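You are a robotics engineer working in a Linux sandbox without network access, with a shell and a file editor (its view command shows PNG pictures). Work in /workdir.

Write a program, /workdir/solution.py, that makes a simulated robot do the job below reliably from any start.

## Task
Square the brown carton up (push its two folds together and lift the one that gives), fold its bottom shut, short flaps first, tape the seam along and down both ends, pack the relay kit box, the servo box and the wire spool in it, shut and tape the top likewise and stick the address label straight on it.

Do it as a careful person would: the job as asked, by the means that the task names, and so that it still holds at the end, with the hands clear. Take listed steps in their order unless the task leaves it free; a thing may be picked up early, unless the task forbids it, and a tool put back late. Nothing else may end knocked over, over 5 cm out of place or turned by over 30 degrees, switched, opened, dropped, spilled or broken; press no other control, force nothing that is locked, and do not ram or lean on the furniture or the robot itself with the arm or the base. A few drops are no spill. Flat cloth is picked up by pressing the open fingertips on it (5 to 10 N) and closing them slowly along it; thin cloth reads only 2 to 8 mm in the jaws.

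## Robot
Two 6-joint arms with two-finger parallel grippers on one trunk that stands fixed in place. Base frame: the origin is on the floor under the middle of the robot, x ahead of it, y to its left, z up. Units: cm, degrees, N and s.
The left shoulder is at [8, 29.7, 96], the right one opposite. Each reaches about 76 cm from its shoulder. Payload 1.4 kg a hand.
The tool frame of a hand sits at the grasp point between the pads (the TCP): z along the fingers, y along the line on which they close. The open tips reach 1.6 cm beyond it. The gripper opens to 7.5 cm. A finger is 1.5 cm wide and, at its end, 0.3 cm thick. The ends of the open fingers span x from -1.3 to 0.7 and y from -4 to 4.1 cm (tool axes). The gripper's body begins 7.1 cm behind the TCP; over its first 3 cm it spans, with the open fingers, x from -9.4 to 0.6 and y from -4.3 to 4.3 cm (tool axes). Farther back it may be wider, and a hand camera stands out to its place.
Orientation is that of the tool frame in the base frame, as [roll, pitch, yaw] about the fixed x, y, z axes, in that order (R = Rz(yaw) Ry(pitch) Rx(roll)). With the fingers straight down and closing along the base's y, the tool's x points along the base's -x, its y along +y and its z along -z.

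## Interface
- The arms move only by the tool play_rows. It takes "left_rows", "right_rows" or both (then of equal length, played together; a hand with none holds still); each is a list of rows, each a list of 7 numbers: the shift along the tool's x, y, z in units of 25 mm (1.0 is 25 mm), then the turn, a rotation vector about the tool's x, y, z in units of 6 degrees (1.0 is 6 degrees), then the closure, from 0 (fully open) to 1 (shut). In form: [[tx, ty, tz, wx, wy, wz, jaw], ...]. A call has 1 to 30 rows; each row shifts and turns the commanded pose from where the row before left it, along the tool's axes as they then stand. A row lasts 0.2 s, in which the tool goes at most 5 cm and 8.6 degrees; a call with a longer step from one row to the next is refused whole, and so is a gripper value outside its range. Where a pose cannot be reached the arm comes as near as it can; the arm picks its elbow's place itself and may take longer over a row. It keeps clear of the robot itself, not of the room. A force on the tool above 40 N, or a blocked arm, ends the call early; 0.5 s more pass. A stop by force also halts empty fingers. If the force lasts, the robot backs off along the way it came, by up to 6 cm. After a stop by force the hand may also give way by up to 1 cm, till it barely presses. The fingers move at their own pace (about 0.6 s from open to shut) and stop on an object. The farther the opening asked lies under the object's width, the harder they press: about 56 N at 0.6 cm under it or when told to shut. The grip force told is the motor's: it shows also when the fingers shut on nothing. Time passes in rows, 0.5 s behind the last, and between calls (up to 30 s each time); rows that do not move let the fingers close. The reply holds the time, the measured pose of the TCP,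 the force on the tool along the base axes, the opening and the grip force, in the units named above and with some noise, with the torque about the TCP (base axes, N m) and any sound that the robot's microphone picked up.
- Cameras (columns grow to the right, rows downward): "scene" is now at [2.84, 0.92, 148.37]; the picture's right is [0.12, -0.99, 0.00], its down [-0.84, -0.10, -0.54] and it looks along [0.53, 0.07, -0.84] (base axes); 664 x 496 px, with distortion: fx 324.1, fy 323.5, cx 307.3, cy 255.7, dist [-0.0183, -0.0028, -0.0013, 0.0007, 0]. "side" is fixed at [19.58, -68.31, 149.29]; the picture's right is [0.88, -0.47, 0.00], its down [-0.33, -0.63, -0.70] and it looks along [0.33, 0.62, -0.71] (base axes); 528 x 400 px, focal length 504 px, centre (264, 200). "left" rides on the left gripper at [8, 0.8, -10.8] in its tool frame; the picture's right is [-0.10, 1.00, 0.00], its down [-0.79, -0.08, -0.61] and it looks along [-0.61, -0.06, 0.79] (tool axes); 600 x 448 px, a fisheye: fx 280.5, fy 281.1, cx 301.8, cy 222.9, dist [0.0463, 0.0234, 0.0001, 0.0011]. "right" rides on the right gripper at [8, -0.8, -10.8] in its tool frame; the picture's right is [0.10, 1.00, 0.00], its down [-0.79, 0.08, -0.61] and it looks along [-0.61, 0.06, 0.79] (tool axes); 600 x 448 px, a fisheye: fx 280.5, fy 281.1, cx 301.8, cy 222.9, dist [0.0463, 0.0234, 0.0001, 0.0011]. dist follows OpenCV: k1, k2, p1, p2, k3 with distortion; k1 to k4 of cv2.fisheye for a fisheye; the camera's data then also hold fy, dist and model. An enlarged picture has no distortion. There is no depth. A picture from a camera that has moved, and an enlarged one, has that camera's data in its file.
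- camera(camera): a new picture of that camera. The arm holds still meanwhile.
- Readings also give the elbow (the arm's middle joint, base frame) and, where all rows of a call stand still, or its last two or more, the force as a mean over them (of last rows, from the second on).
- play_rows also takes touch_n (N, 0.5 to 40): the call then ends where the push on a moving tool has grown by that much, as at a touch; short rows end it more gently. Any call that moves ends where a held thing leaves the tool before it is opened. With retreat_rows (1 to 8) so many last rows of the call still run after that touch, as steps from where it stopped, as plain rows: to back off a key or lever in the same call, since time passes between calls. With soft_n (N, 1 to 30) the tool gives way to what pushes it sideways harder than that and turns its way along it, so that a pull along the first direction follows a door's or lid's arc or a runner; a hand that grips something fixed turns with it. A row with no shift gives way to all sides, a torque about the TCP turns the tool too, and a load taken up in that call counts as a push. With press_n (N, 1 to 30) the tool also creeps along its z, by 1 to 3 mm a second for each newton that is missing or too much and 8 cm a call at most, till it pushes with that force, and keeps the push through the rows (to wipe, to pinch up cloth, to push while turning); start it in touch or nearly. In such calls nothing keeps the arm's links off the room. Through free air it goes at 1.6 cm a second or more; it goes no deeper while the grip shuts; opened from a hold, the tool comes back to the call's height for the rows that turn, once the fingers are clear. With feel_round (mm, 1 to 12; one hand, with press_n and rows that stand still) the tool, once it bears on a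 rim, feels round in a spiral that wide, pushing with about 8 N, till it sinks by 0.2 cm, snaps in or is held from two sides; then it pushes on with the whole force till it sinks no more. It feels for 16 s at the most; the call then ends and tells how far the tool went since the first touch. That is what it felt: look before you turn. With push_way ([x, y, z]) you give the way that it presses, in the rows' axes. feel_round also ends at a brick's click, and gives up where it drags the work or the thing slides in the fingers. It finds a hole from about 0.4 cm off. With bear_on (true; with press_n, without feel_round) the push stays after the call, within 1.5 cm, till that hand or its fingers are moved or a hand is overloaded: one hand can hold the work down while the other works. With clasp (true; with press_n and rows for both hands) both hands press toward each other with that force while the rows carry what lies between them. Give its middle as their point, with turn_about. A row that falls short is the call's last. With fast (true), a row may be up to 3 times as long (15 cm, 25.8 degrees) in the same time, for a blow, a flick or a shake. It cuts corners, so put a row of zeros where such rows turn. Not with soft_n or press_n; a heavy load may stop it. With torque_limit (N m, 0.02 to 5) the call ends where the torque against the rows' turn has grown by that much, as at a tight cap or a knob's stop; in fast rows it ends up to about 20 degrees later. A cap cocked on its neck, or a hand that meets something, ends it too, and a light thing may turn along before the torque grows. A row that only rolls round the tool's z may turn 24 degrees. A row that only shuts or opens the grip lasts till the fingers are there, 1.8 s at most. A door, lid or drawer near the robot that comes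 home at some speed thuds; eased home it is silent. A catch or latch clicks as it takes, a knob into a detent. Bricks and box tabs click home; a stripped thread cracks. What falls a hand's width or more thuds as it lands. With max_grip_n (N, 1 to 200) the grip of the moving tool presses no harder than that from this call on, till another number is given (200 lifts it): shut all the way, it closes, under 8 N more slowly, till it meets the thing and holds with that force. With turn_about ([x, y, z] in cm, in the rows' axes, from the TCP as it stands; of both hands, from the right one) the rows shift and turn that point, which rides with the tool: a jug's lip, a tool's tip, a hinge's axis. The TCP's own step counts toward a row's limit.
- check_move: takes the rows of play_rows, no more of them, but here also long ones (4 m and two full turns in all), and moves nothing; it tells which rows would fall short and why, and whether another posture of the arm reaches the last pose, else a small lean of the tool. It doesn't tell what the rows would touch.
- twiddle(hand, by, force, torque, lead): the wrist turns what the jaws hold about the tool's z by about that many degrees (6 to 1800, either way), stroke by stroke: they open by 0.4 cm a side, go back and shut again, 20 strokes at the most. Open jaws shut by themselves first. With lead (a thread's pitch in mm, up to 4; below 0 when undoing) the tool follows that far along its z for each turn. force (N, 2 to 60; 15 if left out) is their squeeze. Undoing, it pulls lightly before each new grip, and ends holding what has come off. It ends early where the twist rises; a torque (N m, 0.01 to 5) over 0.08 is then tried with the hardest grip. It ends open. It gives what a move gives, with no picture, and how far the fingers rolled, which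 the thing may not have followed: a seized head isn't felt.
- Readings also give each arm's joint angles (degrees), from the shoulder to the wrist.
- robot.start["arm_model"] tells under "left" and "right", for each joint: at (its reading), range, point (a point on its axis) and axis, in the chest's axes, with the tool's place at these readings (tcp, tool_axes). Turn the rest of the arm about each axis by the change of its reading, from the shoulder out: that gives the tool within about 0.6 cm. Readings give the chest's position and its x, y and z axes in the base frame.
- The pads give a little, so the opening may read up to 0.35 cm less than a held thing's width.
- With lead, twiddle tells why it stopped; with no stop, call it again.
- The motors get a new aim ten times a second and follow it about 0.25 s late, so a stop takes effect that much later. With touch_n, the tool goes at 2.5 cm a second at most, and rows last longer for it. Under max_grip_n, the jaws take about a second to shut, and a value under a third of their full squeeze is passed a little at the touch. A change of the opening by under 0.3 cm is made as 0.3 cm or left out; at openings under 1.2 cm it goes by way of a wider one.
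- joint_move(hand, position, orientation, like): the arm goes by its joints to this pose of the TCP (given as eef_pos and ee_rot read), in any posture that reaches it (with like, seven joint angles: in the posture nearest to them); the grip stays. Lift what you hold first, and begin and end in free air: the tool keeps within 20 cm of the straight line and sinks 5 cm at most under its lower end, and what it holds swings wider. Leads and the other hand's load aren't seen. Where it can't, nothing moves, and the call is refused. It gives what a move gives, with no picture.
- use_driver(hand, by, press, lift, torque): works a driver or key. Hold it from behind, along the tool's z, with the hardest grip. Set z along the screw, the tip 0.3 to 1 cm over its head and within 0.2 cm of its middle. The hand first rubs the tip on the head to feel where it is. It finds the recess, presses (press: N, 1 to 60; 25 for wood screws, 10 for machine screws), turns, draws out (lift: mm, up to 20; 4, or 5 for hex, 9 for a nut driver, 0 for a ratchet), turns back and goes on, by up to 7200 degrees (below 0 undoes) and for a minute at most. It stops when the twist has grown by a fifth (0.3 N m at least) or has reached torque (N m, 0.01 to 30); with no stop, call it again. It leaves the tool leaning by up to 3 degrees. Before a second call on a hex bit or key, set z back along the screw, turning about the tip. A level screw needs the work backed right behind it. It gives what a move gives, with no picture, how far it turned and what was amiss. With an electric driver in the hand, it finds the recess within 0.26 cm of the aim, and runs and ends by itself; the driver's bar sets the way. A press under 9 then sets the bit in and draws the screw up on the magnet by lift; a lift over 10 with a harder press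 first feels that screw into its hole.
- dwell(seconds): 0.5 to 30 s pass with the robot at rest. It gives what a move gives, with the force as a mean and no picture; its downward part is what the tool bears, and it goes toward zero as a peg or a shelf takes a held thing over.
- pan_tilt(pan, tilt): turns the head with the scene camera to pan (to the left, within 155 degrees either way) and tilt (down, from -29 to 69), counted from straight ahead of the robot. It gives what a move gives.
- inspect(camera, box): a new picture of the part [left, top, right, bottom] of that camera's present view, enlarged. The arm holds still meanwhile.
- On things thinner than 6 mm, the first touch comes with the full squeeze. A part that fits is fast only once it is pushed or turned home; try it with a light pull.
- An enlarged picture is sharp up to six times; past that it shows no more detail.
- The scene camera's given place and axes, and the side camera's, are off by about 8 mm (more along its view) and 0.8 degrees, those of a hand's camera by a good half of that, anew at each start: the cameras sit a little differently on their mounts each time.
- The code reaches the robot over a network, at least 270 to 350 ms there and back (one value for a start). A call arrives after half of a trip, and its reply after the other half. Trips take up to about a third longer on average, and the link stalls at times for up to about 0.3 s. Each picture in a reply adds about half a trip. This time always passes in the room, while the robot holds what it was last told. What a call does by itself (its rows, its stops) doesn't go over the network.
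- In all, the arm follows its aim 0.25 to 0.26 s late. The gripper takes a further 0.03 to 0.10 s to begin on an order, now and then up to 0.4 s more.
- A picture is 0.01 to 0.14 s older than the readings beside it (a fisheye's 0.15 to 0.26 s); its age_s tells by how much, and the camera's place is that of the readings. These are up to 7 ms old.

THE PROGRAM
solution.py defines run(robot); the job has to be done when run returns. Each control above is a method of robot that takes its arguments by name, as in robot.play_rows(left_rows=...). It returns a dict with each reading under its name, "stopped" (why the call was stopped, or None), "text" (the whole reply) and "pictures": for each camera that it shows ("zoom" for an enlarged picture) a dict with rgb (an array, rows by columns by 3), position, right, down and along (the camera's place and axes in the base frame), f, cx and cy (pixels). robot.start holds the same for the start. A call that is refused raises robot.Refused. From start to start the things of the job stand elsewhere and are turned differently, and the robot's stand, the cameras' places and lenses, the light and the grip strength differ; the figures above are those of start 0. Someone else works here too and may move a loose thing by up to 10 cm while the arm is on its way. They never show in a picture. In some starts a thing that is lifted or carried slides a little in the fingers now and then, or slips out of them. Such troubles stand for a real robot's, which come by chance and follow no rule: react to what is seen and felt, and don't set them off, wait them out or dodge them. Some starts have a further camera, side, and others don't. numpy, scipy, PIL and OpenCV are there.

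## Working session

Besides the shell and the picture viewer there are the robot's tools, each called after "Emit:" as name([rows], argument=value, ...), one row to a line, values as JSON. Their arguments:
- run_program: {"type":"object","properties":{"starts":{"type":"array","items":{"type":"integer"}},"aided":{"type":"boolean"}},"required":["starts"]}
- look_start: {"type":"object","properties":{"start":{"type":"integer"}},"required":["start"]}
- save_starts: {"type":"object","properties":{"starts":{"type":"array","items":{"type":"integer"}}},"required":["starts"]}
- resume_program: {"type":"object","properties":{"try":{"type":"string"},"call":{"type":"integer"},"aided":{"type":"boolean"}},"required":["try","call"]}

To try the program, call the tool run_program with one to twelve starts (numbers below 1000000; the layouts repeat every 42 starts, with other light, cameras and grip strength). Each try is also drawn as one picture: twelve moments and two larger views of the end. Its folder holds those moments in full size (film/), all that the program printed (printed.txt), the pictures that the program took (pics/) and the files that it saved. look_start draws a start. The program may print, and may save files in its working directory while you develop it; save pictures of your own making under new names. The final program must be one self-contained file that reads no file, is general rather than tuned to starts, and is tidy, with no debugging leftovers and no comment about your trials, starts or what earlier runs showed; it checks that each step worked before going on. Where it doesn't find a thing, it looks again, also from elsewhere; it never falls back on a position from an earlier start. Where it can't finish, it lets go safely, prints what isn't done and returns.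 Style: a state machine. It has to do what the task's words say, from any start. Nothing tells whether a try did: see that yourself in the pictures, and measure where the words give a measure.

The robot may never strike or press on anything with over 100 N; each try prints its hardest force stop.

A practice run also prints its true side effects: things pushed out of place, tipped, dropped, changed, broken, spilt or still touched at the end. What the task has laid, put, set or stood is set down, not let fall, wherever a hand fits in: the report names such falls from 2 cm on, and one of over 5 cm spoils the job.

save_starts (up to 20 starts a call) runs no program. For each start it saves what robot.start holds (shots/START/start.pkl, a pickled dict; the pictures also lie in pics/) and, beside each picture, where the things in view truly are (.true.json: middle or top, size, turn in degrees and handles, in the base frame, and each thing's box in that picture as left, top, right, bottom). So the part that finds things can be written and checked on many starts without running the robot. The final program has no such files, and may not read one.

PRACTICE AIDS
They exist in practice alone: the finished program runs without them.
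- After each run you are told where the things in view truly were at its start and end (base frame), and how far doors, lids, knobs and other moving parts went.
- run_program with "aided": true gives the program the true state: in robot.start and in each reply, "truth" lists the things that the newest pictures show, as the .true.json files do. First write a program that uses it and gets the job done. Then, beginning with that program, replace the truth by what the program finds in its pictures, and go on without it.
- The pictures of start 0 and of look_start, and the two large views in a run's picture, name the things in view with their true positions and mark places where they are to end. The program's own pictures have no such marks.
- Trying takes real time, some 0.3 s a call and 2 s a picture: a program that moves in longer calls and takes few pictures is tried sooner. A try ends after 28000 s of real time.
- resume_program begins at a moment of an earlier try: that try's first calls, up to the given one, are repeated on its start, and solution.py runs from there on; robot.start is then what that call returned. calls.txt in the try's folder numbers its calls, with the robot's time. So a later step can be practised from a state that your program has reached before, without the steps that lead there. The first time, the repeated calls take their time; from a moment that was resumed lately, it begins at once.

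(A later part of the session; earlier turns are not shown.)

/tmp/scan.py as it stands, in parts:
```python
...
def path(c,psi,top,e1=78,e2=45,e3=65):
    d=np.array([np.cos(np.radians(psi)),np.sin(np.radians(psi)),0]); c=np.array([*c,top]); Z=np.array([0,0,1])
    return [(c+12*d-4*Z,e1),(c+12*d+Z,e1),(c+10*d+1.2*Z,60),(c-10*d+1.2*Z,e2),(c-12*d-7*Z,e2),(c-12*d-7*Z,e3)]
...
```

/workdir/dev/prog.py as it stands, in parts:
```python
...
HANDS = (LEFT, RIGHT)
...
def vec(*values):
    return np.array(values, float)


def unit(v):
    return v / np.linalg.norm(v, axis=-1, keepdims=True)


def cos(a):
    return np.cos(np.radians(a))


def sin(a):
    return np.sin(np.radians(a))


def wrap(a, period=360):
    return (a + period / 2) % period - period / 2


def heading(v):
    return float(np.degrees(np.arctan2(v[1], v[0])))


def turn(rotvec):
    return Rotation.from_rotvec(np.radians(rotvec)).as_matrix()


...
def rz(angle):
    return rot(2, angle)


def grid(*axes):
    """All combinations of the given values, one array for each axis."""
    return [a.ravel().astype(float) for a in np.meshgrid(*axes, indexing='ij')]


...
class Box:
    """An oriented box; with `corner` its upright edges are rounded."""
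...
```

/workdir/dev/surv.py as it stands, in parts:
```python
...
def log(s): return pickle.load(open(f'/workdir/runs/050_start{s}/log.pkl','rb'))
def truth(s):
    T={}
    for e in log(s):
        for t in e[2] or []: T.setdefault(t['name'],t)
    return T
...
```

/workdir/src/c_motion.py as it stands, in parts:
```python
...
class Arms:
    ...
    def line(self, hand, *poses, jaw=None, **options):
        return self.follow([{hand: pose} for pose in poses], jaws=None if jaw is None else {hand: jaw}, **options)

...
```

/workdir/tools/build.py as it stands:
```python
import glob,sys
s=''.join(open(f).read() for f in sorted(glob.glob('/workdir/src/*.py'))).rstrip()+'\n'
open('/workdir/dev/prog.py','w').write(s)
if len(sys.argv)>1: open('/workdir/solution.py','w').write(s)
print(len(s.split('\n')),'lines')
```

View /workdir/view/m.png

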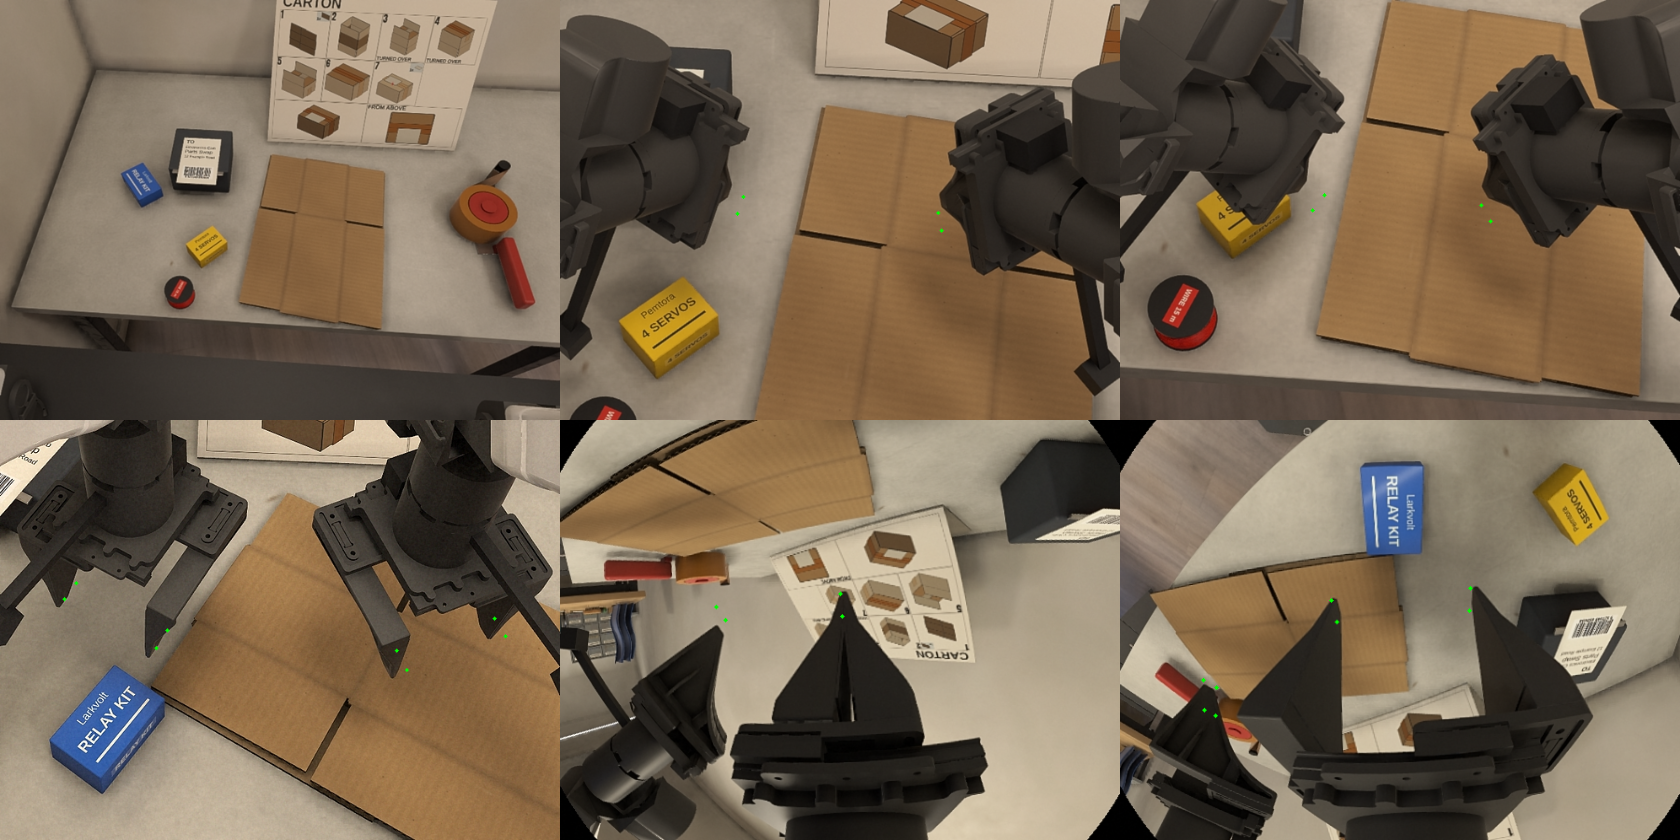

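```bash
cd /workdir && python3 - <<'E'
import sys; sys.path[:0]=['dev','tools']
from surv import *
def feats(rgb):
    f=np.log(cv2.GaussianBlur(rgb.astype(np.float32),(0,0),.7)+8); return np.stack([f[...,0]-f[...,1],f[...,2]-f[...,1],f.mean(-1)],-1)
def white(F):
    F=F[::4,::4].reshape(-1,3); n=F[(np.abs(F[:,0]-.03)<.17)&(np.abs(F[:,1]+.08)<.22)]; n=n[n[:,2]>np.percentile(n[:,2],50)]; return np.median(n,0)
ims=[]
for name,ks in (('zoom',(1,)),('hand',(7,8))):
  img=np.full((700,700,3),255,np.uint8)
  for s in S:
    L=log(s)
    for k in ks:
        pic=list(L[k][3].values())[0]; F=feats(pic['rgb']); w=white(F); print(s,name,w.round(2),end=' | '); F=(F-w).reshape(-1,3)
        g=cv2.morphologyEx(cv2.cvtColor(pic['rgb'],cv2.COLOR_RGB2GRAY),cv2.MORPH_GRADIENT,np.ones((3,3))).ravel()<14
        F=F[g][::3]; c=pic['rgb'].reshape(-1,3)[g][::3,::-1]
        img[np.clip(250-F[:,1]*250,0,699).astype(int),np.clip(250+F[:,0]*250,0,699).astype(int)]=c
  for v in np.arange(-1,2,.25):
      cv2.line(img,(int(250+v*250),0),(int(250+v*250),699),(220,220,220)); cv2.putText(img,str(v),(int(250+v*250),10),0,.35,(0,0,0)); cv2.line(img,(0,int(250+v*250)),(699,int(250+v*250)),(220,220,220)); cv2.putText(img,str(-v),(0,int(250+v*250)),0,.35,(0,0,0))
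  ims.append(img)
cv2.imwrite('view/m.png',np.hstack(ims))
E
```

```text
7 zoom [ 0.09 -0.13  4.98] | 9 zoom [ 0.1  -0.17  4.95] | 21 zoom [ 0.04 -0.08  5.19] | 26 zoom [ 0.08 -0.08  5.02] | 27 zoom [ 0.02 -0.1   5.24] | 3 zoom [ 0.04 -0.12  5.05] | 14 zoom [ 0.09 -0.15  5.04] | 33 zoom [ 0.05 -0.16  5.03] | 40 zoom [ 0.07 -0.14  5.1 ] | 18 zoom [ 0.06 -0.11  5.  ] | 31 zoom [ 0.02 -0.07  5.24] | 37 zoom [ 0.06 -0.14  5.03] | 7 hand [ 0.08 -0.13  5.11] | 7 hand [ 0.07 -0.12  5.23] | 9 hand [ 0.07 -0.14  5.16] | 9 hand [ 0.11 -0.16  4.94] | 21 hand [ 0.08 -0.1   5.2 ] | 21 hand [ 0.06 -0.1   5.23] | 26 hand [ 0.03 -0.05  5.03] | 26 hand [ 0.03 -0.06  5.14] | 27 hand [ 0.04 -0.08  5.27] | 27 hand [ 0.06 -0.11  5.15] | 3 hand [ 0.06 -0.11  5.13] | 3 hand [ 0.06 -0.13  5.25] | 14 hand [ 0.06 -0.14  5.07] | 14 hand [ 0.05 -0.13  5.16] | 33 hand [ 0.05 -0.16  5.04] | 33 hand [ 0.1  -0.16  5.16] | 40 hand [ 0.05 -0.13  5.01] | 40 hand [ 0.08 -0.15  5.13] | 18 hand [ 0.05 -0.11  5.14] | 18 hand [ 0.04 -0.12  5.06] | 31 hand [ 0.05 -0.09  5.29] | 31 hand [ 0.04 -0.06  5.38] | 37 hand [ 0.11 -0.15  5.17] | 37 hand [ 0.08 -0.15  5.05] | 
```

View /workdir/view/m.png

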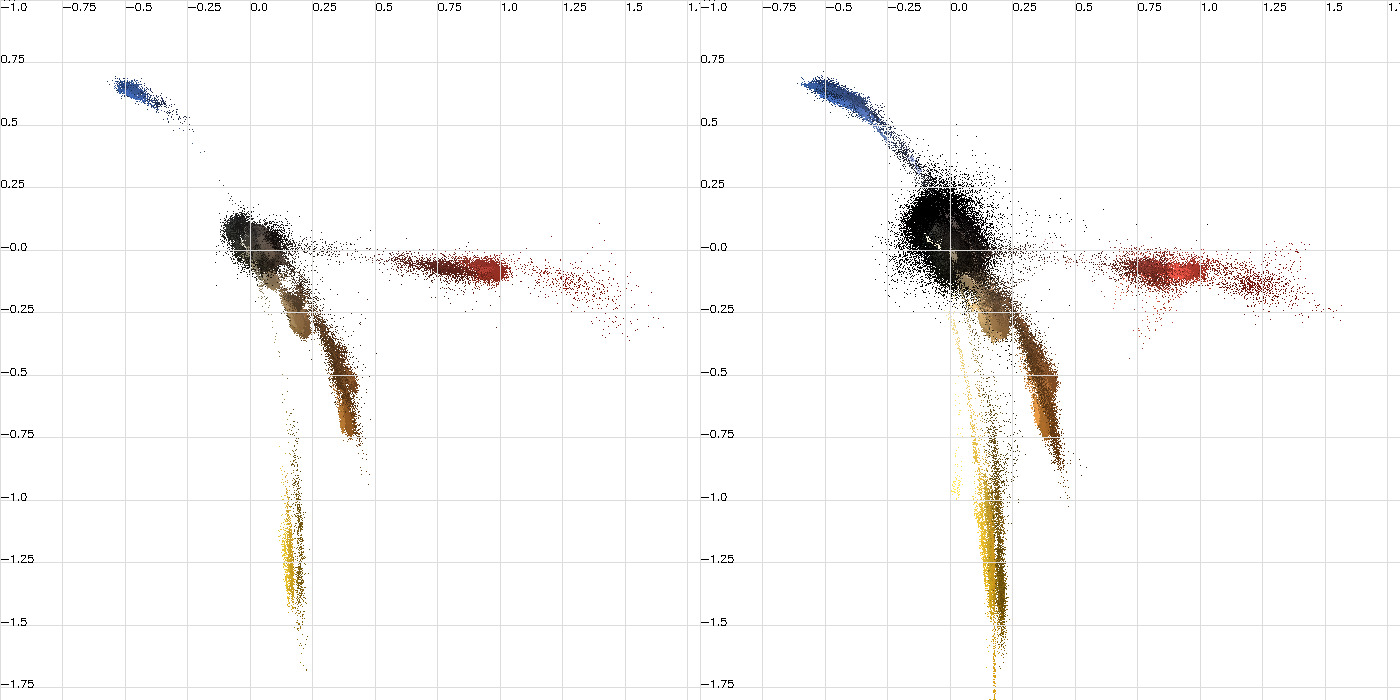

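```bash
cd /workdir && cat > src/d_shot.py <<'E'
# ---------------------------------------------------------------- pictures

TABLE = 74.0                                            # height of the table top
DIRECTIONS = np.stack([cos(np.arange(0, 360, 7.5)), sin(np.arange(0, 360, 7.5))])


def cuboid(half, centre=(0, 0, 0)):
    return np.stack(grid((-1, 1), (-1, 1), (-1, 1)), -1) * half + centre


def cylinder(radius, half, centre=(0, 0, 0)):
    a, z = grid(range(0, 360, 10), (-half, half))
    return np.stack([radius * cos(a), radius * sin(a), z], -1) + centre


def placed(points, place):
    """Points of a thing that stands on the table at (x, y, heading)."""
    return points @ rz(place[2]).T + vec(place[0], place[1], TABLE)


def disc(radius):
    size = 2 * max(1, int(round(radius))) + 1
    return cv2.getStructuringElement(cv2.MORPH_ELLIPSE, (size, size))


class Shot:
    """A picture with its camera; colours are log ratios against the grey of the table."""

    def __init__(self, picture, mount=np.zeros(6), grey=None):
        self.picture = picture
        self.height, self.width = picture['rgb'].shape[:2]
        self.mounted(mount)
        self.focal, self.middle = vec(picture['f'], picture.get('fy', picture['f'])), vec(picture['cx'], picture['cy'])
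        logs = np.log(cv2.GaussianBlur(picture['rgb'].astype(np.float32), (0, 0), 0.7) + 8)
        tones = np.stack([logs[..., 0] - logs[..., 1], logs[..., 2] - logs[..., 1], logs.mean(-1)], -1)
        if grey is None:
            some = tones[::4, ::4].reshape(-1, 3)
            some = some[(np.abs(some[:, 0] - 0.03) < 0.17) & (np.abs(some[:, 1] + 0.08) < 0.22)]
            grey = np.median(some[some[:, 2] >= np.median(some[:, 2])], 0)
        self.grey = grey
        self.red, self.blue, self.light = np.moveaxis(tones - grey, -1, 0)

    def mounted(self, mount):
        """Corrects the camera's given place by a shift and a turn in its own axes."""
        axes = np.array([self.picture[k] for k in ('right', 'down', 'along')], float)
        self.origin, self.axes = self.picture['position'] + mount[:3] @ axes, turn(mount[3:]).T @ axes
        return self

    def _bend(self, plane):
        model, k = self.picture.get('model'), self.picture.get('dist')
        r2 = (plane ** 2).sum(-1, keepdims=True)
        if model == 'fisheye':
            angle = np.arctan(np.sqrt(r2))
            return plane * angle * np.polyval([*k[::-1], 1], angle ** 2) / np.maximum(np.sqrt(r2), 1e-9)
        if model == 'radial':
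            r2, p = np.minimum(r2, 4), vec(k[3], k[2])
            return plane * (np.polyval([k[4], k[1], k[0], 1], r2) + 2 * (plane @ p)[..., None]) + r2 * p
        return plane

    def pixels(self, points):
        v = (points - self.origin) @ self.axes.T
        return self._bend(v[..., :2] / np.maximum(v[..., 2:], 1e-3)) * self.focal + self.middle

    def rays(self, pixels):
        plane = bent = (pixels - self.middle) / self.focal
        if self.picture.get('model') == 'fisheye':
            angle = radius = np.maximum(np.linalg.norm(bent, axis=-1, keepdims=True), 1e-9)
            for _ in range(12):
                angle = (angle + radius / np.polyval([*self.picture['dist'][::-1], 1], angle ** 2)) / 2
            plane = bent / radius * np.tan(np.minimum(angle, 1.5))
        else:
            for _ in range(5):
                plane = plane + bent - self._bend(plane)
        return unit(np.concatenate([plane, np.ones_like(plane[..., :1])], -1) @ self.axes)

    def shadow(self, points, z=TABLE):
        """Where the lines of sight through the points meet the level z."""
        way = points - self.origin
        return (self.origin + way * (z - self.origin[2]) / np.minimum(way[..., 2:], -1e-3))[..., :2]

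    def ground(self, pixels, z=TABLE):
        return self.shadow(self.origin + self.rays(pixels), z)

    def scale(self, points):
        """Pixels to the centimetre."""
        return self.focal[0] / np.linalg.norm(points - self.origin, axis=-1)

    def shows(self, points):
        pixels = self.pixels(points)
        return ((pixels > 1) & (pixels < (self.width - 2, self.height - 2))).all(-1)

    def sample(self, image, points, order=1):
        pixels = self.pixels(points)
        return ndimage.map_coordinates(image.astype(np.float32), [pixels[..., 1], pixels[..., 0]], order=order, mode='nearest')

    def area(self, points):
        """The mask of the convex outline of some points."""
        mask = np.zeros((self.height, self.width), np.uint8)
        pixels = np.clip(self.pixels(points), -3000, 3000).astype(np.int32)
        return cv2.fillConvexPoly(mask, cv2.convexHull(pixels), 1) > 0

    def covered(self, balls):
        mask = np.zeros((self.height, self.width), np.uint8)
        balls = balls[(balls[:, :3] - self.origin) @ self.axes[2] > 8]
        for pixel, radius in zip(self.pixels(balls[:, :3]), 1.15 * balls[:, 3] * self.scale(balls[:, :3])):
            cv2.circle(mask, (int(pixel[0]), int(pixel[1])), int(radius), 1, -1)
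        return mask > 0

    def colour(self, name):
        r, b, light = self.red, self.blue, self.light
        if name == 'card':
            return (r > 0.07) & (r < 0.28) & (r - b > 0.25) & (b > -0.45) & (b < -0.8 * r) & (light < 0.1)
        if name == 'tape':
            return (r > 0.26) & (b < -0.4) & (b > -1.0) & (r < 0.6)
        if name == 'red':
            return (r > 0.42) & (b > -0.3 * r - 0.1)
        if name == 'yellow':
            return (b < -0.5) & (r < 0.23)
        if name == 'blue':
            return b - r > 0.5
        if name == 'dark':
            return (light < -0.7) & (r - b < 0.2)
        return (np.abs(r) < 0.08) & (np.abs(b) < 0.12) & (light > -0.35)

    def blobs(self, mask, least, most, z=TABLE):
        """Outlines (in pixels) of the patches whose hulls cover so many square centimetres at the level z."""
        found = []
        for contour in cv2.findContours(mask.astype(np.uint8), cv2.RETR_EXTERNAL, cv2.CHAIN_APPROX_SIMPLE)[0]:
            if cv2.contourArea(contour) > 12:
                pixels = contour[:, 0].astype(float)
                size = cv2.contourArea(cv2.convexHull(self.ground(pixels, z).astype(np.float32)))
                if least < size < most:
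                    found.append((size, pixels))
        return [pixels for _, pixels in sorted(found, key=lambda blob: -blob[0])]

    def misfit(self, outline, points):
        """By how much the points stand out beyond an outline, in each direction."""
        grown = 0.5 / self.scale(points.mean(0))
        return (self.shadow(points) @ DIRECTIONS).max(0) - (self.ground(outline) @ DIRECTIONS).max(0) - grown

    def fit(self, outline, shape, headings):
        """The place (x, y, heading) at which a convex shape has this outline, and the misfit left."""
        seen = (self.ground(outline) @ DIRECTIONS).max(0) + 0.5 / self.scale(np.r_[self.ground(outline).mean(0), TABLE])
        middle = self.ground((outline.min(0) + outline.max(0)) / 2, TABLE + shape[:, 2].mean())

        def misfit(place):
            return (self.shadow(placed(shape, place)) @ DIRECTIONS).max(0) - seen

        starts = [np.r_[middle - (rz(a) @ shape.mean(0))[:2], a] for a in headings]
        best = optimize.least_squares(misfit, min(starts, key=lambda place: misfit(place).std()), loss='cauchy', f_scale=0.3)
        return best.x, float(np.abs(best.fun).mean())


E
cat > src/e_things.py <<'E'
# ---------------------------------------------------------------- finding the things on the table

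ITEMS = {'relay kit box': ('blue', vec(4.1, 2.6, 1.5)), 'servo box': ('yellow', vec(3.2, 2.3, 1.7)),
         'wire spool': ('red', vec(2.6, 2.6, 1.6))}     # colour and half sizes
SPOOL = 'wire spool'
FLAT = vec(18.1, 12.55, 0.55)                           # half sizes of the flat carton
LABEL = vec(5.7, 3.8, 0)
FEED_HEIGHT = 7.5
LEAFLET = np.array([(x, y, z) for y in (-21, 21) for x, z in ((0, 0), (9.7, 26.5))], float)
HANDLE, ROLL = vec(6.2, 1.0, 2.0), vec(12.6, 3.2, 0)    # the gun, from the middle of its handle, x toward the nose
GUN_HEIGHT, ROLL_RADIUS = 2.9, 5.3


def best_of(fits, within):
    fits = [fit for fit in fits if fit[1] < within]
    return min(fits, key=lambda fit: fit[1])[0] if fits else None


def closed(mask, radius):
    return cv2.morphologyEx(mask.astype(np.uint8), cv2.MORPH_CLOSE, disc(radius)) > 0


def opened(mask, radius):
    return cv2.morphologyEx(mask.astype(np.uint8), cv2.MORPH_OPEN, disc(radius)) > 0


def item_shape(name, floor=0.0):
    half = ITEMS[name][1]
    return (cylinder(half[0], half[2]) if name == SPOOL else cuboid(half)) + (floor + half[2]) * Z


def find_item(shot, name, floor=0.0, within=0.45):
    mask = shot.colour(ITEMS[name][0])
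    if name == SPOOL:
        body = opened(closed(mask | shot.colour('dark'), 1), 1)
        parts = ndimage.label(body)[0]
        mask = body & np.isin(parts, np.flatnonzero(np.bincount(parts[mask], minlength=1) > 10))
    fits = [shot.fit(blob, item_shape(name, floor), range(0, 180, 15)) for blob in shot.blobs(closed(mask, 2), 12, 400)[:6]]
    return best_of(fits, within)


def find_label(shot):
    """The label on its feeder, heading away from its free end."""
    fits = []
    for feeder in shot.blobs(opened(shot.colour('dark'), 1), 110, 520):
        inside = cv2.fillConvexPoly(np.zeros_like(shot.light, np.uint8), cv2.convexHull(feeder.astype(np.int32)), 1) > 0
        radius = 0.45 * shot.scale(np.r_[shot.ground(feeder).mean(0), TABLE])
        paper = opened(closed(inside & (shot.light > -0.35), radius), 2 * radius)
        for blob in shot.blobs(paper, 60, 120, TABLE + FEED_HEIGHT):
            place, misfit = shot.fit(blob, cuboid(LABEL, FEED_HEIGHT * Z), range(0, 180, 15))
            ends = [placed(cuboid(vec(5, 6, 3.75), vec(3.3, 0, 3.75)), place + vec(0, 0, a)) for a in (0, 180)]
            place[2] = wrap(place[2] + 180 * np.argmin([np.abs(shot.misfit(feeder, end)).mean() for end in ends]))
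            fits.append((place, misfit))
    return best_of(fits, 0.45)


def find_gun(shot):
    """The tape gun lying on its side."""
    drum, grip = cylinder(ROLL_RADIUS, 2.4, ROLL + GUN_HEIGHT * Z), cuboid(HANDLE, GUN_HEIGHT * Z)
    fits = []
    for roll in shot.blobs(opened(shot.colour('tape'), 1), 80, 240):
        for handle in shot.blobs(opened(shot.colour('red'), 1), 20, 110):
            a, b = (shot.ground((blob.min(0) + blob.max(0)) / 2, TABLE + GUN_HEIGHT) for blob in (handle, roll))
            if 10 < np.linalg.norm(b - a) < 16:
                fit = optimize.least_squares(
                    lambda place: np.r_[shot.misfit(roll, placed(drum, place)), shot.misfit(handle, placed(grip, place))],
                    np.r_[a, heading(b - a) - heading(ROLL)], loss='cauchy', f_scale=0.3)
                fits.append((fit.x, np.abs(fit.fun).mean()))
    return best_of(fits, 0.6)


def find_flat(shot):
    """The flat carton, heading from the fold that stays down to the fold that lifts."""
    mask = shot.colour('card')
    radius = shot.scale(np.r_[shot.ground(vec(shot.width, shot.height) / 2), TABLE])
    fits = [shot.fit(blob, cuboid(FLAT, FLAT[2] * Z), range(0, 180, 10))
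            for blob in shot.blobs(opened(closed(mask, 0.6 * radius), 0.5 * radius), 600, 1300)]
    place = best_of(fits, 0.8)
    if place is not None:
        x, y = grid(np.arange(1.5, 4.6, 0.15), np.r_[-11.5:-6:0.5, 6.5:12:0.5])
        slots = [shot.sample(shot.light, placed(np.stack([-x, y, 0 * x + 1], -1), place + vec(0, 0, a))) for a in (0, 180)]
        place[2] = wrap(place[2] + 180 * np.argmin([slot.reshape(-1, 22).min(0).mean() for slot in slots]))
    return place


def find_leaflet(shot, known):
    """The foot of the leaflet: the largest patch of print outside the `known` mask."""
    busy = cv2.morphologyEx(shot.light.astype(np.float32), cv2.MORPH_GRADIENT, np.ones((3, 3))) > 0.13
    radius = shot.scale(np.r_[shot.ground(vec(shot.width, shot.height) / 2), TABLE])
    paper = closed(shot.light > -0.3, radius)
    blobs = shot.blobs(opened(closed(busy & paper & ~known, 3 * radius), 4 * radius), 700, 6000)
    if not blobs:
        return None
    away = heading(shot.ground(blobs[0]).mean(0))
    return shot.fit(blobs[0], LEAFLET, away + np.arange(-40, 41, 10))[0]


E
python3 tools/build.py && cat > dev/t_static.py <<'E'
import sys; sys.path[:0]=['/workdir/dev']
from surv import *
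np.set_printoptions(precision=2,suppress=True,linewidth=170,legacy='1.25')
import time
ims=[]
for s in S:
    L=log(s); T=truth(s); t0=time.time(); shot=Shot(L[0][3]['scene']); im=shot.picture['rgb'][:,:,::-1].copy(); o='%d'%s
    def draw(P):
        cv2.polylines(im,[cv2.convexHull(shot.pixels(P).astype(np.int32))],True,(0,255,0))
    def cmp(n,p,t,per):
        global o
        if p is None: o+=' %s NONE'%n
        elif t: o+=' %s %s'%(n,np.r_[p[:2]-t['centre'][:2],wrap(p[2]-t['yaw'],per)].round(1))
    known=np.zeros(im.shape[:2],bool)
    for n in ITEMS:
        p=find_item(shot,n); cmp(n[:3],p,T.get(n),180 if n!=SPOOL else 1e-3)
        if p is not None: draw(placed(item_shape(n),p))
    p=find_label(shot); t=T.get('address label'); cmp('lab',p,t and dict(t,yaw=t['yaw']+90),360)
    if p is not None: draw(placed(cuboid(LABEL,7.5*Z),p)); known|=shot.area(placed(cuboid(vec(9,8,4),vec(2,0,4)),p))
    p=find_gun(shot); cmp('gun',p if p is None else np.r_[placed(vec(9.4,1.8,0),p)[:2],p[2]],T.get('red tape gun'),360)
    if p is not None: draw(placed(cuboid(HANDLE,2.9*Z),p)); draw(placed(cylinder(5.3,2.4,ROLL+2.9*Z),p)); known|=shot.area(placed(cuboid(vec(17,7,3),vec(9,2,3)),p))
    p=find_flat(shot); cmp('flat',p if p is None else np.r_[placed(vec(-7.5,0,0),p)[:2],p[2]],T.get('brown carton'),360)
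    if p is not None: draw(placed(cuboid(FLAT,.55*Z),p)); known|=shot.area(placed(cuboid(FLAT+1),p))
    p=find_leaflet(shot,known); o+=' leaf %s'%(p if p is None else p.round(0))
    if p is not None: draw(placed(LEAFLET,p))
    print(o,'%.1fs'%(time.time()-t0)); ims.append(cv2.resize(im[:400,50:610],(470,336)))
cv2.imwrite('/workdir/view/m.png',np.vstack([np.hstack(ims[i:i+3]) for i in range(0,12,3)]))
E
python3 dev/t_static.py
```

```text
638 lines
7 rel [2.7 0.3 1.9] ser [2.4 0.3 2. ] wir [ 2.3  0.4 -0. ] lab [2.7 0.3 1.2] gun [ 2.8 -0.1 -3.6] leaf [ 74. -22.   1.] 0.2s
9 rel NONE ser [ 0.1  0.4 -1.2] wir NONE lab [ 0.6  0.5 -0.4] gun [ 0.7 -0.  -2.9] flat [-0.2  0.5  0.9] leaf [78. 29. 49.] 0.2s
21 rel [-0.   0.3  4.5] ser [0.1 0.4 0.4] wir [-0.1  0.3  0. ] lab [-0.   0.2  0.4] gun NONE flat NONE leaf [ 45. -66. -44.] 0.2s
26 rel [-0.   0.2 -1. ] ser [-0.   0.3  0.2] wir [-0.   0.2 -0. ] lab [-0.2  0.2  0.3] flat NONE leaf [ 73. -22.   4.] 0.2s
27 rel NONE ser [-0.4  1.1 -1.2] wir [-0.1  1.3 -0. ] lab [0.1 1.3 0.3] gun [ 0.7  0.6 -3.5] flat [ 0.2  0.3 -0.1] leaf [77. 40. 49.] 0.2s
3 rel [-1.   0.5  9.5] ser [-0.9  0.5  0.6] wir [-1.4  0.5 -0. ] lab [-1.2  0.8  0.6] flat NONE leaf [ 75. -21.   3.] 0.2s
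14 rel [-0.6  0.4  0.6] ser [-0.8  0.2 -2.1] wir [-0.5  0.1 -0. ] lab [-1.1  0.1 -0.6] flat NONE leaf [ 72. -15.   1.] 0.2s
33 rel [ 0.3  1.2 -0.3] ser [0.5 1.2 1.4] wir [ 0.3  1.  -0. ] lab [0.7 1.5 0.6] flat [0.9 1.2 1. ] leaf [ 72. -21.   5.] 0.2s
40 rel [ 0.4  0.  -0.1] ser [0.3 0.1 0.6] wir NONE lab [0.4 0.  0.2] flat [ 0.5 -0.1  0.2] leaf [60. -2. -3.] 0.2s
18 rel [-0.3  0.3  0.5] ser [-0.2  0.2  1. ] wir [-0.3  0.3  0. ] lab [-0.3  0.3  1.5] flat [-0.7 -0.5 -0.1] leaf [ 62. -30.   7.] 0.2s
31 rel [ 0.3 -0.5 -0.7] ser [ 0.2 -0.5 -1.9] wir [ 0.5 -0.3 -0. ] lab [ 0.4 -0.3  0.4] gun [ 0.8 -0.  -3.8] flat NONE leaf [ 82. -24.   3.] 0.2s
37 rel [ 0.3  0.3 -1.3] ser [ 0.4  0.3 -1.8] wir [ 0.3  0.2 -0. ] lab [ 0.4  0.1 -0.2] flat NONE leaf [ 73. -24.   5.] 0.2s
```

View /workdir/view/m.png

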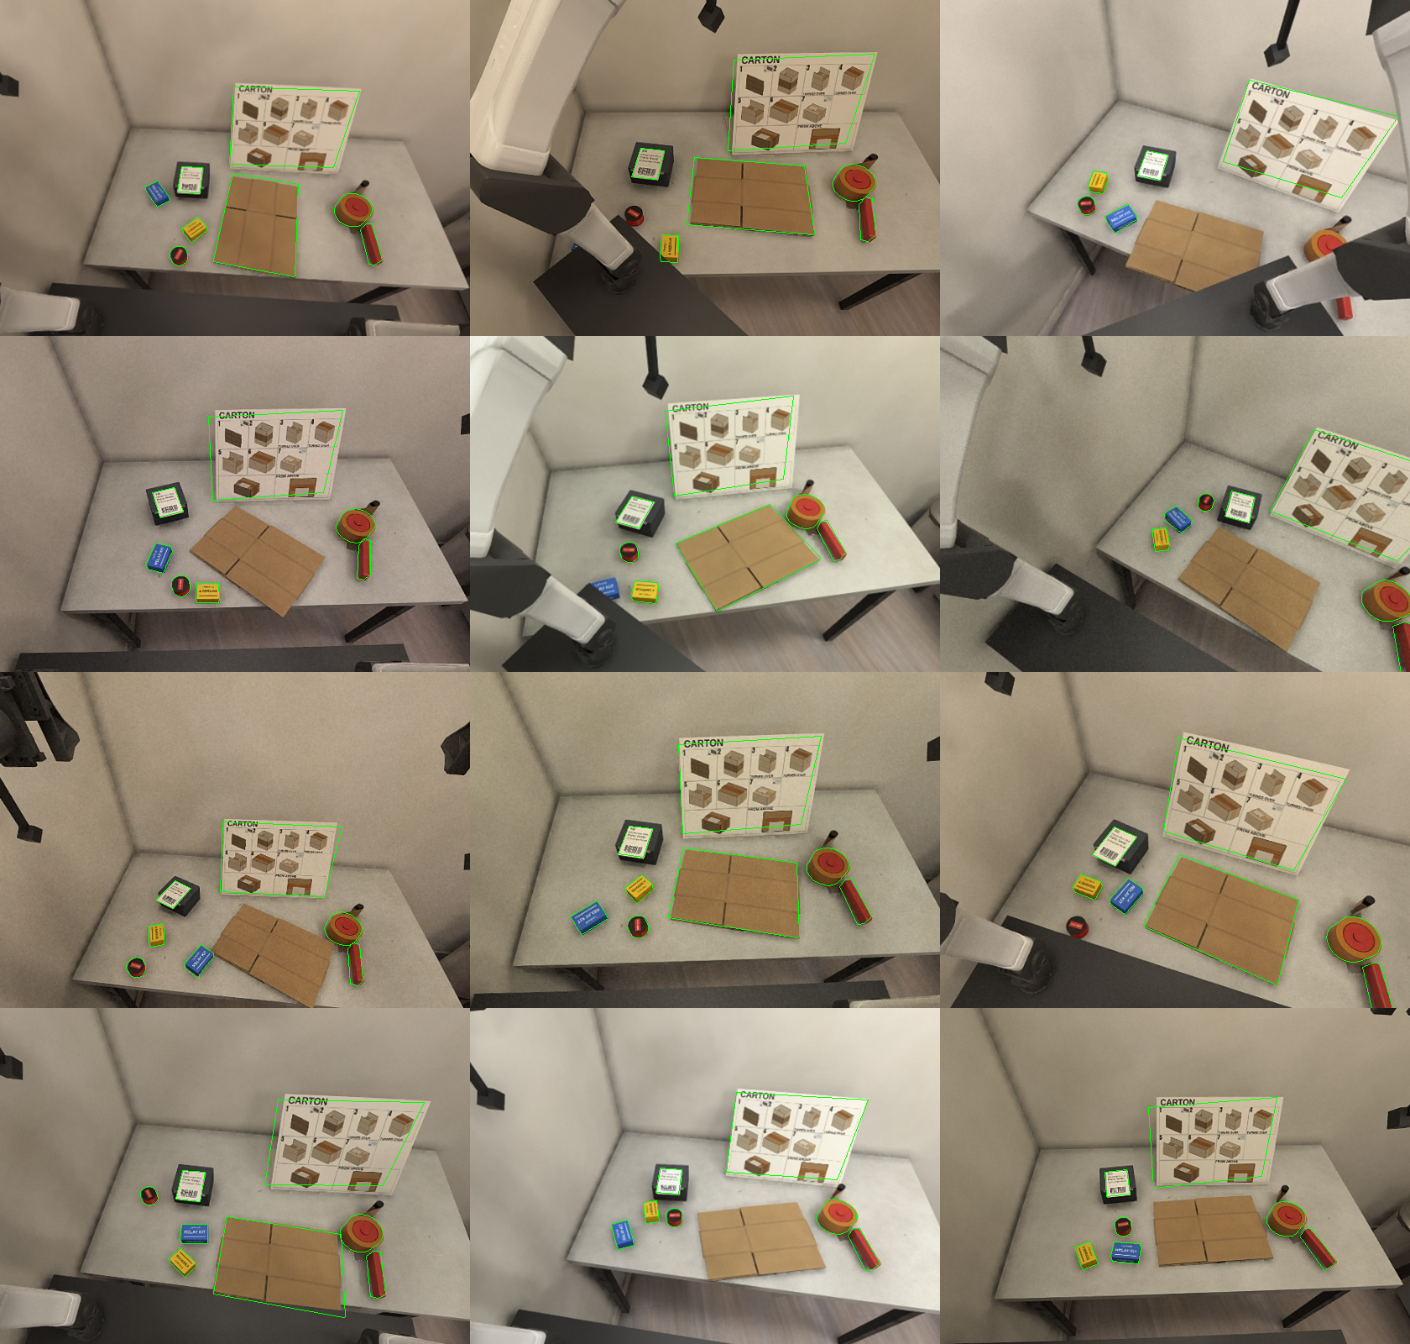

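```bash
cd /workdir && python3 - <<'E'
import sys; sys.path[:0]=['/workdir/dev']
from surv import *
np.set_printoptions(precision=2,suppress=True,linewidth=170,legacy='1.25')
ims=[]
for s in (26,3,14,18,31,37):
    L=log(s); shot=Shot(L[0][3]['scene']); m=shot.colour('card')
    radius = shot.scale(np.r_[shot.ground(vec(shot.width, shot.height) / 2), TABLE])
    m2=opened(closed(m, 0.6 * radius), 0.5 * radius)
    busy = cv2.morphologyEx(shot.light.astype(np.float32), cv2.MORPH_GRADIENT, np.ones((3, 3))) > 0.13
    im=np.dstack([busy*255,m*128+m2*127,m2*255]).astype(np.uint8); ims.append(im[40:400,100:600])
    print(s,[(shot.fit(b, cuboid(FLAT, FLAT[2] * Z), range(0, 180, 10))) for b in shot.blobs(m2,500,2500)])
cv2.imwrite('/workdir/view/m.png',np.vstack([np.hstack(ims[i:i+3]) for i in range(0,6,3)]))
for s in (7,31,9,27):
    L=log(s); T=truth(s); shot=Shot(L[0][3]['scene']); g=T['red tape gun']; off=find_label(shot)[:2]-T['address label']['centre'][:2]
    roll=shot.blobs(opened(shot.colour('tape'), 1), 80, 240)[0]; hs=shot.blobs(opened(shot.colour('red'), 1), 20, 110)
    r=shot.fit(roll,cylinder(5.3,2.4,2.9*Z),[0]); h=min([shot.fit(b,cuboid(HANDLE,2.9*Z),range(0,180,10)) for b in hs],key=lambda f:f[1])
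    print(s,g['yaw'],g['handles'],'handle',h,np.array(h[0][:2])-off,'roll in handle',(r[0]-h[0])[:2]@rz(g['yaw'])[:2,:2],r[1])
E
```

```text
26 [(array([ 48.32, -13.63,  49.3 ]), 0.8028758481868721)]
3 [(array([43.68, -4.31, 82.17]), 0.9111740277326538)]
14 [(array([ 46.29, -15.36,  65.94]), 0.954852144311921)]
18 [(array([ 30.44, -15.06,  86.86]), 0.6380484793803047)]
31 [(array([ 51.52, -15.54, 105.22]), 0.8448685725397732)]
37 [(array([ 52.31, -19.36,  91.27]), 0.8170732171842688)]
7 2.0 [[36.5, -47.2, 76.9]] handle (array([ 39.13, -46.94,   8.32]), 0.3074867752435381) [ 36.42 -47.21] roll in handle [12.8   2.43] 0.2649501910765099
31 18.0 [[50.8, -46.6, 76.9]] handle (array([ 51.08, -45.98,  17.91]), 0.4463645654139543) [ 50.72 -45.68] roll in handle [12.81  1.99] 0.37533193911471674
9 32.0 [[66.5, -3.9, 76.9]] handle (array([66.79, -3.57, 35.93]), 0.3014984900418125) [66.17 -4.05] roll in handle [12.6   2.33] 0.23392257943484887
27 49.0 [[71.9, 0.5, 76.9]] handle (array([72.21,  1.07, 55.3 ]), 0.3595687199971578) [72.11 -0.2 ] roll in handle [12.93  2.58] 0.16584063824813494
```

View /workdir/view/m.png

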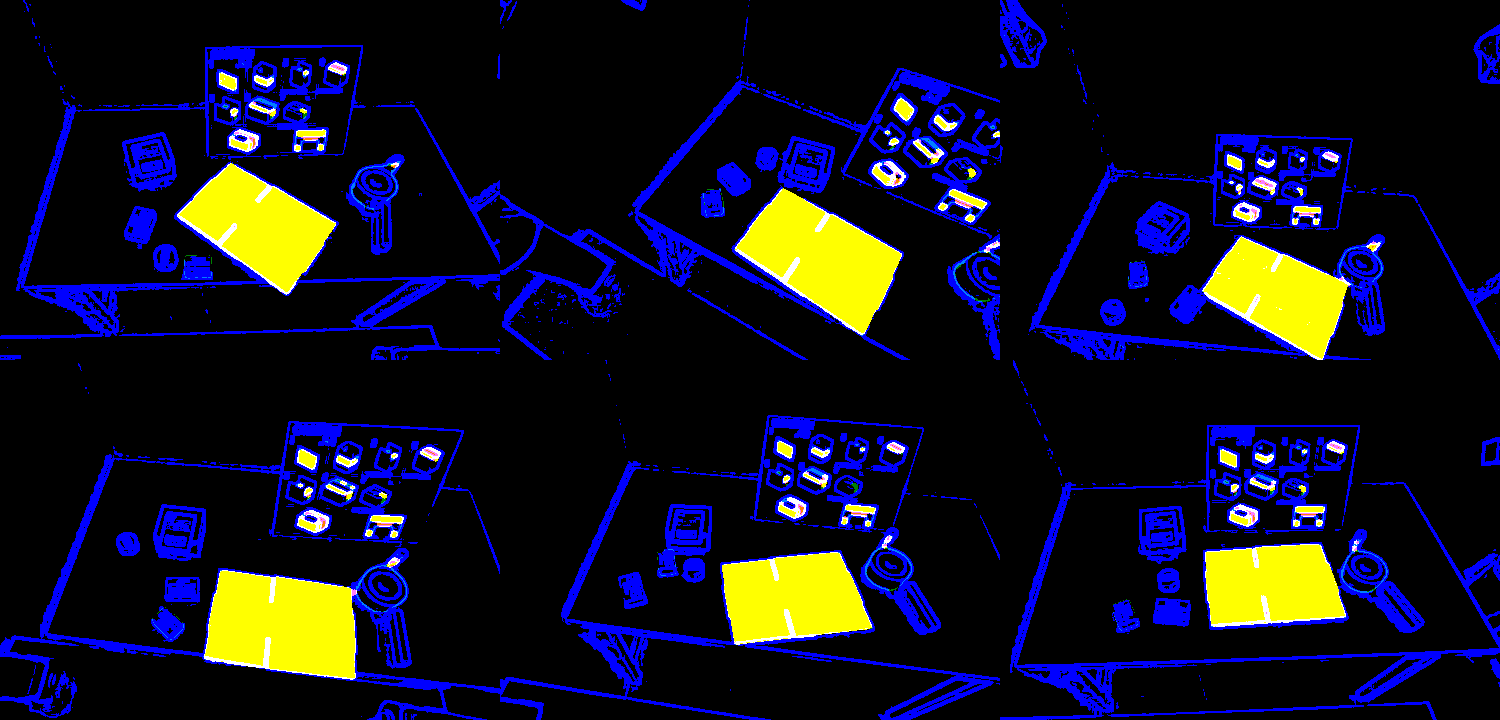

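```bash
cd /workdir
cat > src/e_carton.py <<'E'
# ---------------------------------------------------------------- the carton

LENGTH, WIDTH, DEPTH, FLAP, BOARD = 21.0, 15.0, 10.1, 7.5, 0.33
LYING = np.array([X, Z, -Y]).T                          # on a long wall, the working end to the right of its heading


class Carton:
    """Four walls, hinged to a parallelogram, with four flaps at each end.

    Its x runs along the seam and its z to the end that is being worked on. Walls 0 and 2 are the long ones. `corner` is
    the angle at the first corner: 2 when flat, 90 when square. Flap angles are 0 when open and 90 when shut; row 0 of
    them belongs to the working end."""

    def __init__(self, place, lying=False, corner=90.0, flaps=np.zeros((2, 4))):
        self.place, self.lying, self.corner, self.flaps = np.array(place, float), lying, corner, np.array(flaps, float)
        self.R = rz(place[2]) @ (LYING if lying else np.eye(3))
        foot = DEPTH / 2 + (BOARD if self.flaps[1, 0] > 45 else FLAP)
        self.centre = vec(place[0], place[1], TABLE + (WIDTH / 2 * sin(corner) + BOARD if lying else foot))

    def but(self, **changes):
        return Carton(**{**dict(place=self.place, lying=self.lying, corner=self.corner, flaps=self.flaps), **changes})

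    def at(self, *local):
        return self.centre + self.R @ local

    def side(self, wall):
        """The middle of a wall's hinge plane, its direction, its outward normal and half its length."""
        across = vec(cos(self.corner), sin(self.corner), 0)
        way = self.R @ (X, across, -X, -across)[wall]
        middle = (-WIDTH * across, LENGTH * X, WIDTH * across, -LENGTH * X)[wall] / 2
        return self.at(*middle), way, np.cross(way, self.R[:, 2]), (LENGTH, WIDTH)[wall % 2] / 2

    def hinge(self, wall, end=0):
        return self.side(wall)[0] + (1 - 2 * end) * self.R[:, 2] * (DEPTH / 2 - BOARD * (wall % 2))

    def wall(self, wall):
        middle, way, out, half = self.side(wall)
        return Box(middle + out * BOARD / 2, [half, BOARD / 2, DEPTH / 2], np.c_[way, out, self.R[:, 2]])

    def flap(self, wall, end=0):
        """A flap as a box whose z runs from the hinge to the free edge."""
        _, way, out, half = self.side(wall)
        angle, up = self.flaps[end, wall], (1 - 2 * end) * self.R[:, 2]
        along, face = cos(angle) * up - sin(angle) * out, cos(angle) * out + sin(angle) * up
        return Box(self.hinge(wall, end) + along * FLAP / 2 + face * BOARD / 2, [half - 0.2 - 0.2 * (wall % 2), BOARD / 2, FLAP / 2],
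                   np.c_[way, face, along])

    def panels(self):
        return [self.wall(k) for k in range(4)] + [self.flap(k, end) for end in (0, 1) for k in range(4)]

    def points(self):
        return np.array([box.centre + (CUBE * box.half) @ box.R.T for box in self.panels()])

    def hull(self):
        local = (self.points().reshape(-1, 3) - self.centre) @ self.R
        return Box(self.at(*(local.max(0) + local.min(0)) / 2), np.ptp(local, axis=0) / 2, self.R)


E
python3 - <<'E'
import re
p='/workdir/src/d_shot.py'; s=open(p).read()
s=s.replace("""def cuboid(half, centre=(0, 0, 0)):
    return np.stack(grid((-1, 1), (-1, 1), (-1, 1)), -1) * half + centre
""","""def cuboid(half, centre=(0, 0, 0)):
    return CUBE * half + centre
""").replace("DIRECTIONS = np","CUBE = np.stack(grid((-1, 1), (-1, 1), (-1, 1)), -1)\nDIRECTIONS = np")
open(p,'w').write(s)
p='/workdir/src/e_things.py'; s=open(p).read()
s=s.replace("FLAT = vec(18.1, 12.55, 0.55)                           # half sizes of the flat carton\n","")
s=s.replace("vec(6.2, 1.0, 2.0), vec(12.6, 3.2, 0)   ","vec(6.2, 1.0, 2.0), vec(12.9, 1.45, 0)  ")
s=s.replace("""    fits = [shot.fit(blob, cuboid(FLAT, FLAT[2] * Z), range(0, 180, 10))
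            for blob in shot.blobs(opened(closed(mask, 0.6 * radius), 0.5 * radius), 600, 1300)]
""","""    shape = Carton(vec(0, 0, 0), True, 2).points().reshape(-1, 3) - TABLE * Z
    fits = [shot.fit(blob, shape, range(0, 180, 10)) for blob in shot.blobs(opened(closed(mask, 0.5 * radius), 1), 600, 1300)]
""")
open(p,'w').write(s)
p='/workdir/dev/t_static.py'; s=open(p).read()
s=s.replace("draw(placed(cuboid(FLAT,.55*Z),p)); known|=shot.area(placed(cuboid(FLAT+1),p))","P=Carton(p,True,2).points().reshape(-1,3); draw(P); known|=shot.area(P)").replace("np.r_[placed(vec(9.4,1.8,0),p)[:2],p[2]]","np.r_[placed(vec(9.5,1.15,0),p)[:2],p[2]-4]")
open(p,'w').write(s)
E
python3 tools/build.py; python3 dev/t_static.py
cat >> dev/surv.py <<'E'
def solve_cam(shot,T):
    """true mount from true things"""
    obs=[]
    for n in ITEMS:
        if n in T and n!=SPOOL:
            P=placed(item_shape(n),[*T[n]['centre'][:2],T[n]['yaw']]); B=shot.blobs(closed(shot.colour(ITEMS[n][0]),2),12,400)
            if B and find_item(shot,n) is not None and shot.shows(P).all(): obs.append((B[0],P))
    t=T['brown carton']; c=Carton(np.r_[(t['centre']+rz(t['yaw'])@[7.5,0,0])[:2],t['yaw']],True,2); P=c.points().reshape(-1,3)
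    B=shot.blobs(opened(closed(shot.colour('card'),3),1),600,1300); obs.append((B[0],P))
    t=T['address label']; P=placed(cuboid(LABEL,7.5*Z),[*t['centre'][:2],t['yaw']+90]); m=shot.area(placed(cuboid(LABEL+2,7.5*Z),find_label(shot)))
    dk=shot.blobs(opened(shot.colour('dark'),1)&shot.area(placed(cuboid(LABEL+6,4*Z),find_label(shot))),100,600)[0]; ins=cv2.fillConvexPoly(np.zeros_like(shot.light, np.uint8), cv2.convexHull(dk.astype(np.int32)), 1) > 0
    B=shot.blobs(opened(closed(ins&(shot.light>-.35),2),2),60,120,81.5); obs.append((B[0],P))
    def res(v):
        shot.mounted(v); o=[shot.misfit(b,P) for b,P in obs]
        return np.r_[np.concatenate([(x-np.median(x)*(len(P)<20)) for x,(b,P) in zip(o,obs)]),v*.3]
    r=optimize.least_squares(res,np.zeros(6),loss='soft_l1',f_scale=.15); shot.mounted(r.x)
    return r.x,[shot.misfit(b,P) for b,P in obs]
E
python3 - <<'E'
import sys; sys.path[:0]=['/workdir/dev']
from surv import *
np.set_printoptions(precision=2,suppress=True,linewidth=200,legacy='1.25')
ims=[];M={}
for s in S:
    if s==21: continue
    L=log(s); T=truth(s); g=Shot(L[0][3]['scene']).grey; shot=Shot(L[1][3]['zoom'],grey=g); v,r=solve_cam(shot,T); M[s]=v
    print(s,v,[round(float(np.mean(x)),2) for x in r],[round(float(np.std(x)),2) for x in r])
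    if s in(7,37): print(r[-2][::2])
    z=Shot(L[6][3]['zoom'],v,g); im=z.picture['rgb'][:,:,::-1].copy(); row=[]
    for h in HANDS:
        p,R=L[6][1][h]
        for y in (-1,1):
            u=z.pixels(np.array([p+R@vec(x,y*3.9,1.6) for x in (.7,-.75)])); c=u[0].astype(int); crop=cv2.resize(cv2.getRectSubPix(im,(60,60),tuple(float(x) for x in u[0])),(120,120))
            for w in u: cv2.circle(crop,tuple(int(x) for x in (w-u[0])*2+60),2,(0,255,0),-1)
            cv2.line(crop,(2,115),(2+int(2*z.scale(p)),115),(0,0,255),2); row.append(crop)
    ims.append(np.hstack(row))
pickle.dump(M,open('/workdir/dev/mounts.pkl','wb'))
ims.append(ims[0]*0); cv2.imwrite('/workdir/view/m.png',np.vstack([np.hstack(ims[i:i+3]) for i in range(0,12,3)]))
E
```

```text
696 lines
7 rel [2.7 0.3 1.9] ser [2.4 0.3 2. ] wir [ 2.3  0.4 -0. ] lab [2.7 0.3 1.2] gun [ 2.7  0.4 -2.5] leaf [ 73. -22.   4.] 0.2s
9 rel NONE ser [ 0.1  0.4 -1.2] wir NONE lab [ 0.6  0.5 -0.4] gun [0.2 0.4 0.1] flat [ 0.2 -0.1  1.5] leaf [78. 30. 49.] 0.2s
21 rel [-0.   0.3  4.5] ser [0.1 0.4 0.4] wir [-0.1  0.3  0. ] lab [-0.   0.2  0.4] gun NONE flat NONE leaf [ 45. -66. -44.] 0.2s
26 rel [-0.   0.2 -1. ] ser [-0.   0.3  0.2] wir [-0.   0.2 -0. ] lab [-0.2  0.2  0.3] flat [0.2 0.4 0.9] leaf [ 74. -23.   2.] 0.2s
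27 rel NONE ser [-0.4  1.1 -1.2] wir [-0.1  1.3 -0. ] lab [0.1 1.3 0.3] gun [0.3 0.8 1.1] flat [-0.1  0.3  0.9] leaf [77. 39. 47.] 0.2s
3 rel [-1.   0.5  9.5] ser [-0.9  0.5  0.6] wir [-1.4  0.5 -0. ] lab [-1.2  0.8  0.6] flat [-0.6  0.8  1.2] leaf [ 74. -17.   2.] 0.2s
14 rel [-0.6  0.4  0.6] ser [-0.8  0.2 -2.1] wir [-0.5  0.1 -0. ] lab [-1.1  0.1 -0.6] flat [-1.6  0.5  2.7] leaf [ 73. -15.   3.] 0.2s
33 rel [ 0.3  1.2 -0.3] ser [0.5 1.2 1.4] wir [ 0.3  1.  -0. ] lab [0.7 1.5 0.6] flat [0.4 0.5 2.9] leaf [ 72. -21.   9.] 0.2s
40 rel [ 0.4  0.  -0.1] ser [0.3 0.1 0.6] wir NONE lab [0.4 0.  0.2] flat [ 0.2 -0.6  1.3] leaf [ 57.   0. -18.] 0.2s
18 rel [-0.3  0.3  0.5] ser [-0.2  0.2  1. ] wir [-0.3  0.3  0. ] lab [-0.3  0.3  1.5] flat [0.  0.6 2.4] leaf [ 62. -30.   7.] 0.2s
31 rel [ 0.3 -0.5 -0.7] ser [ 0.2 -0.5 -1.9] wir [ 0.5 -0.3 -0. ] lab [ 0.4 -0.3  0.4] gun [ 0.7  0.2 -3.6] flat [ 0.3 -0.2  0.8] leaf [ 82. -24.   4.] 0.2s
37 rel [ 0.3  0.3 -1.3] ser [ 0.4  0.3 -1.8] wir [ 0.3  0.2 -0. ] lab [ 0.4  0.1 -0.2] flat [-0.   0.2  0.2] leaf [ 73. -24.   5.] 0.2sTraceback (most recent call last):
  File "<stdin>", line 7, in <module>
  File "/workdir/dev/surv.py", line 39, in solve_cam
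    t=T['brown carton']; c=Carton(np.r_[(t['centre']+rz(t['yaw'])@[7.5,0,0])[:2],t['yaw']],True,2); P=c.points().reshape(-1,3)
      ~^^^^^^^^^^^^^^^^
KeyError: 'brown carton'
```

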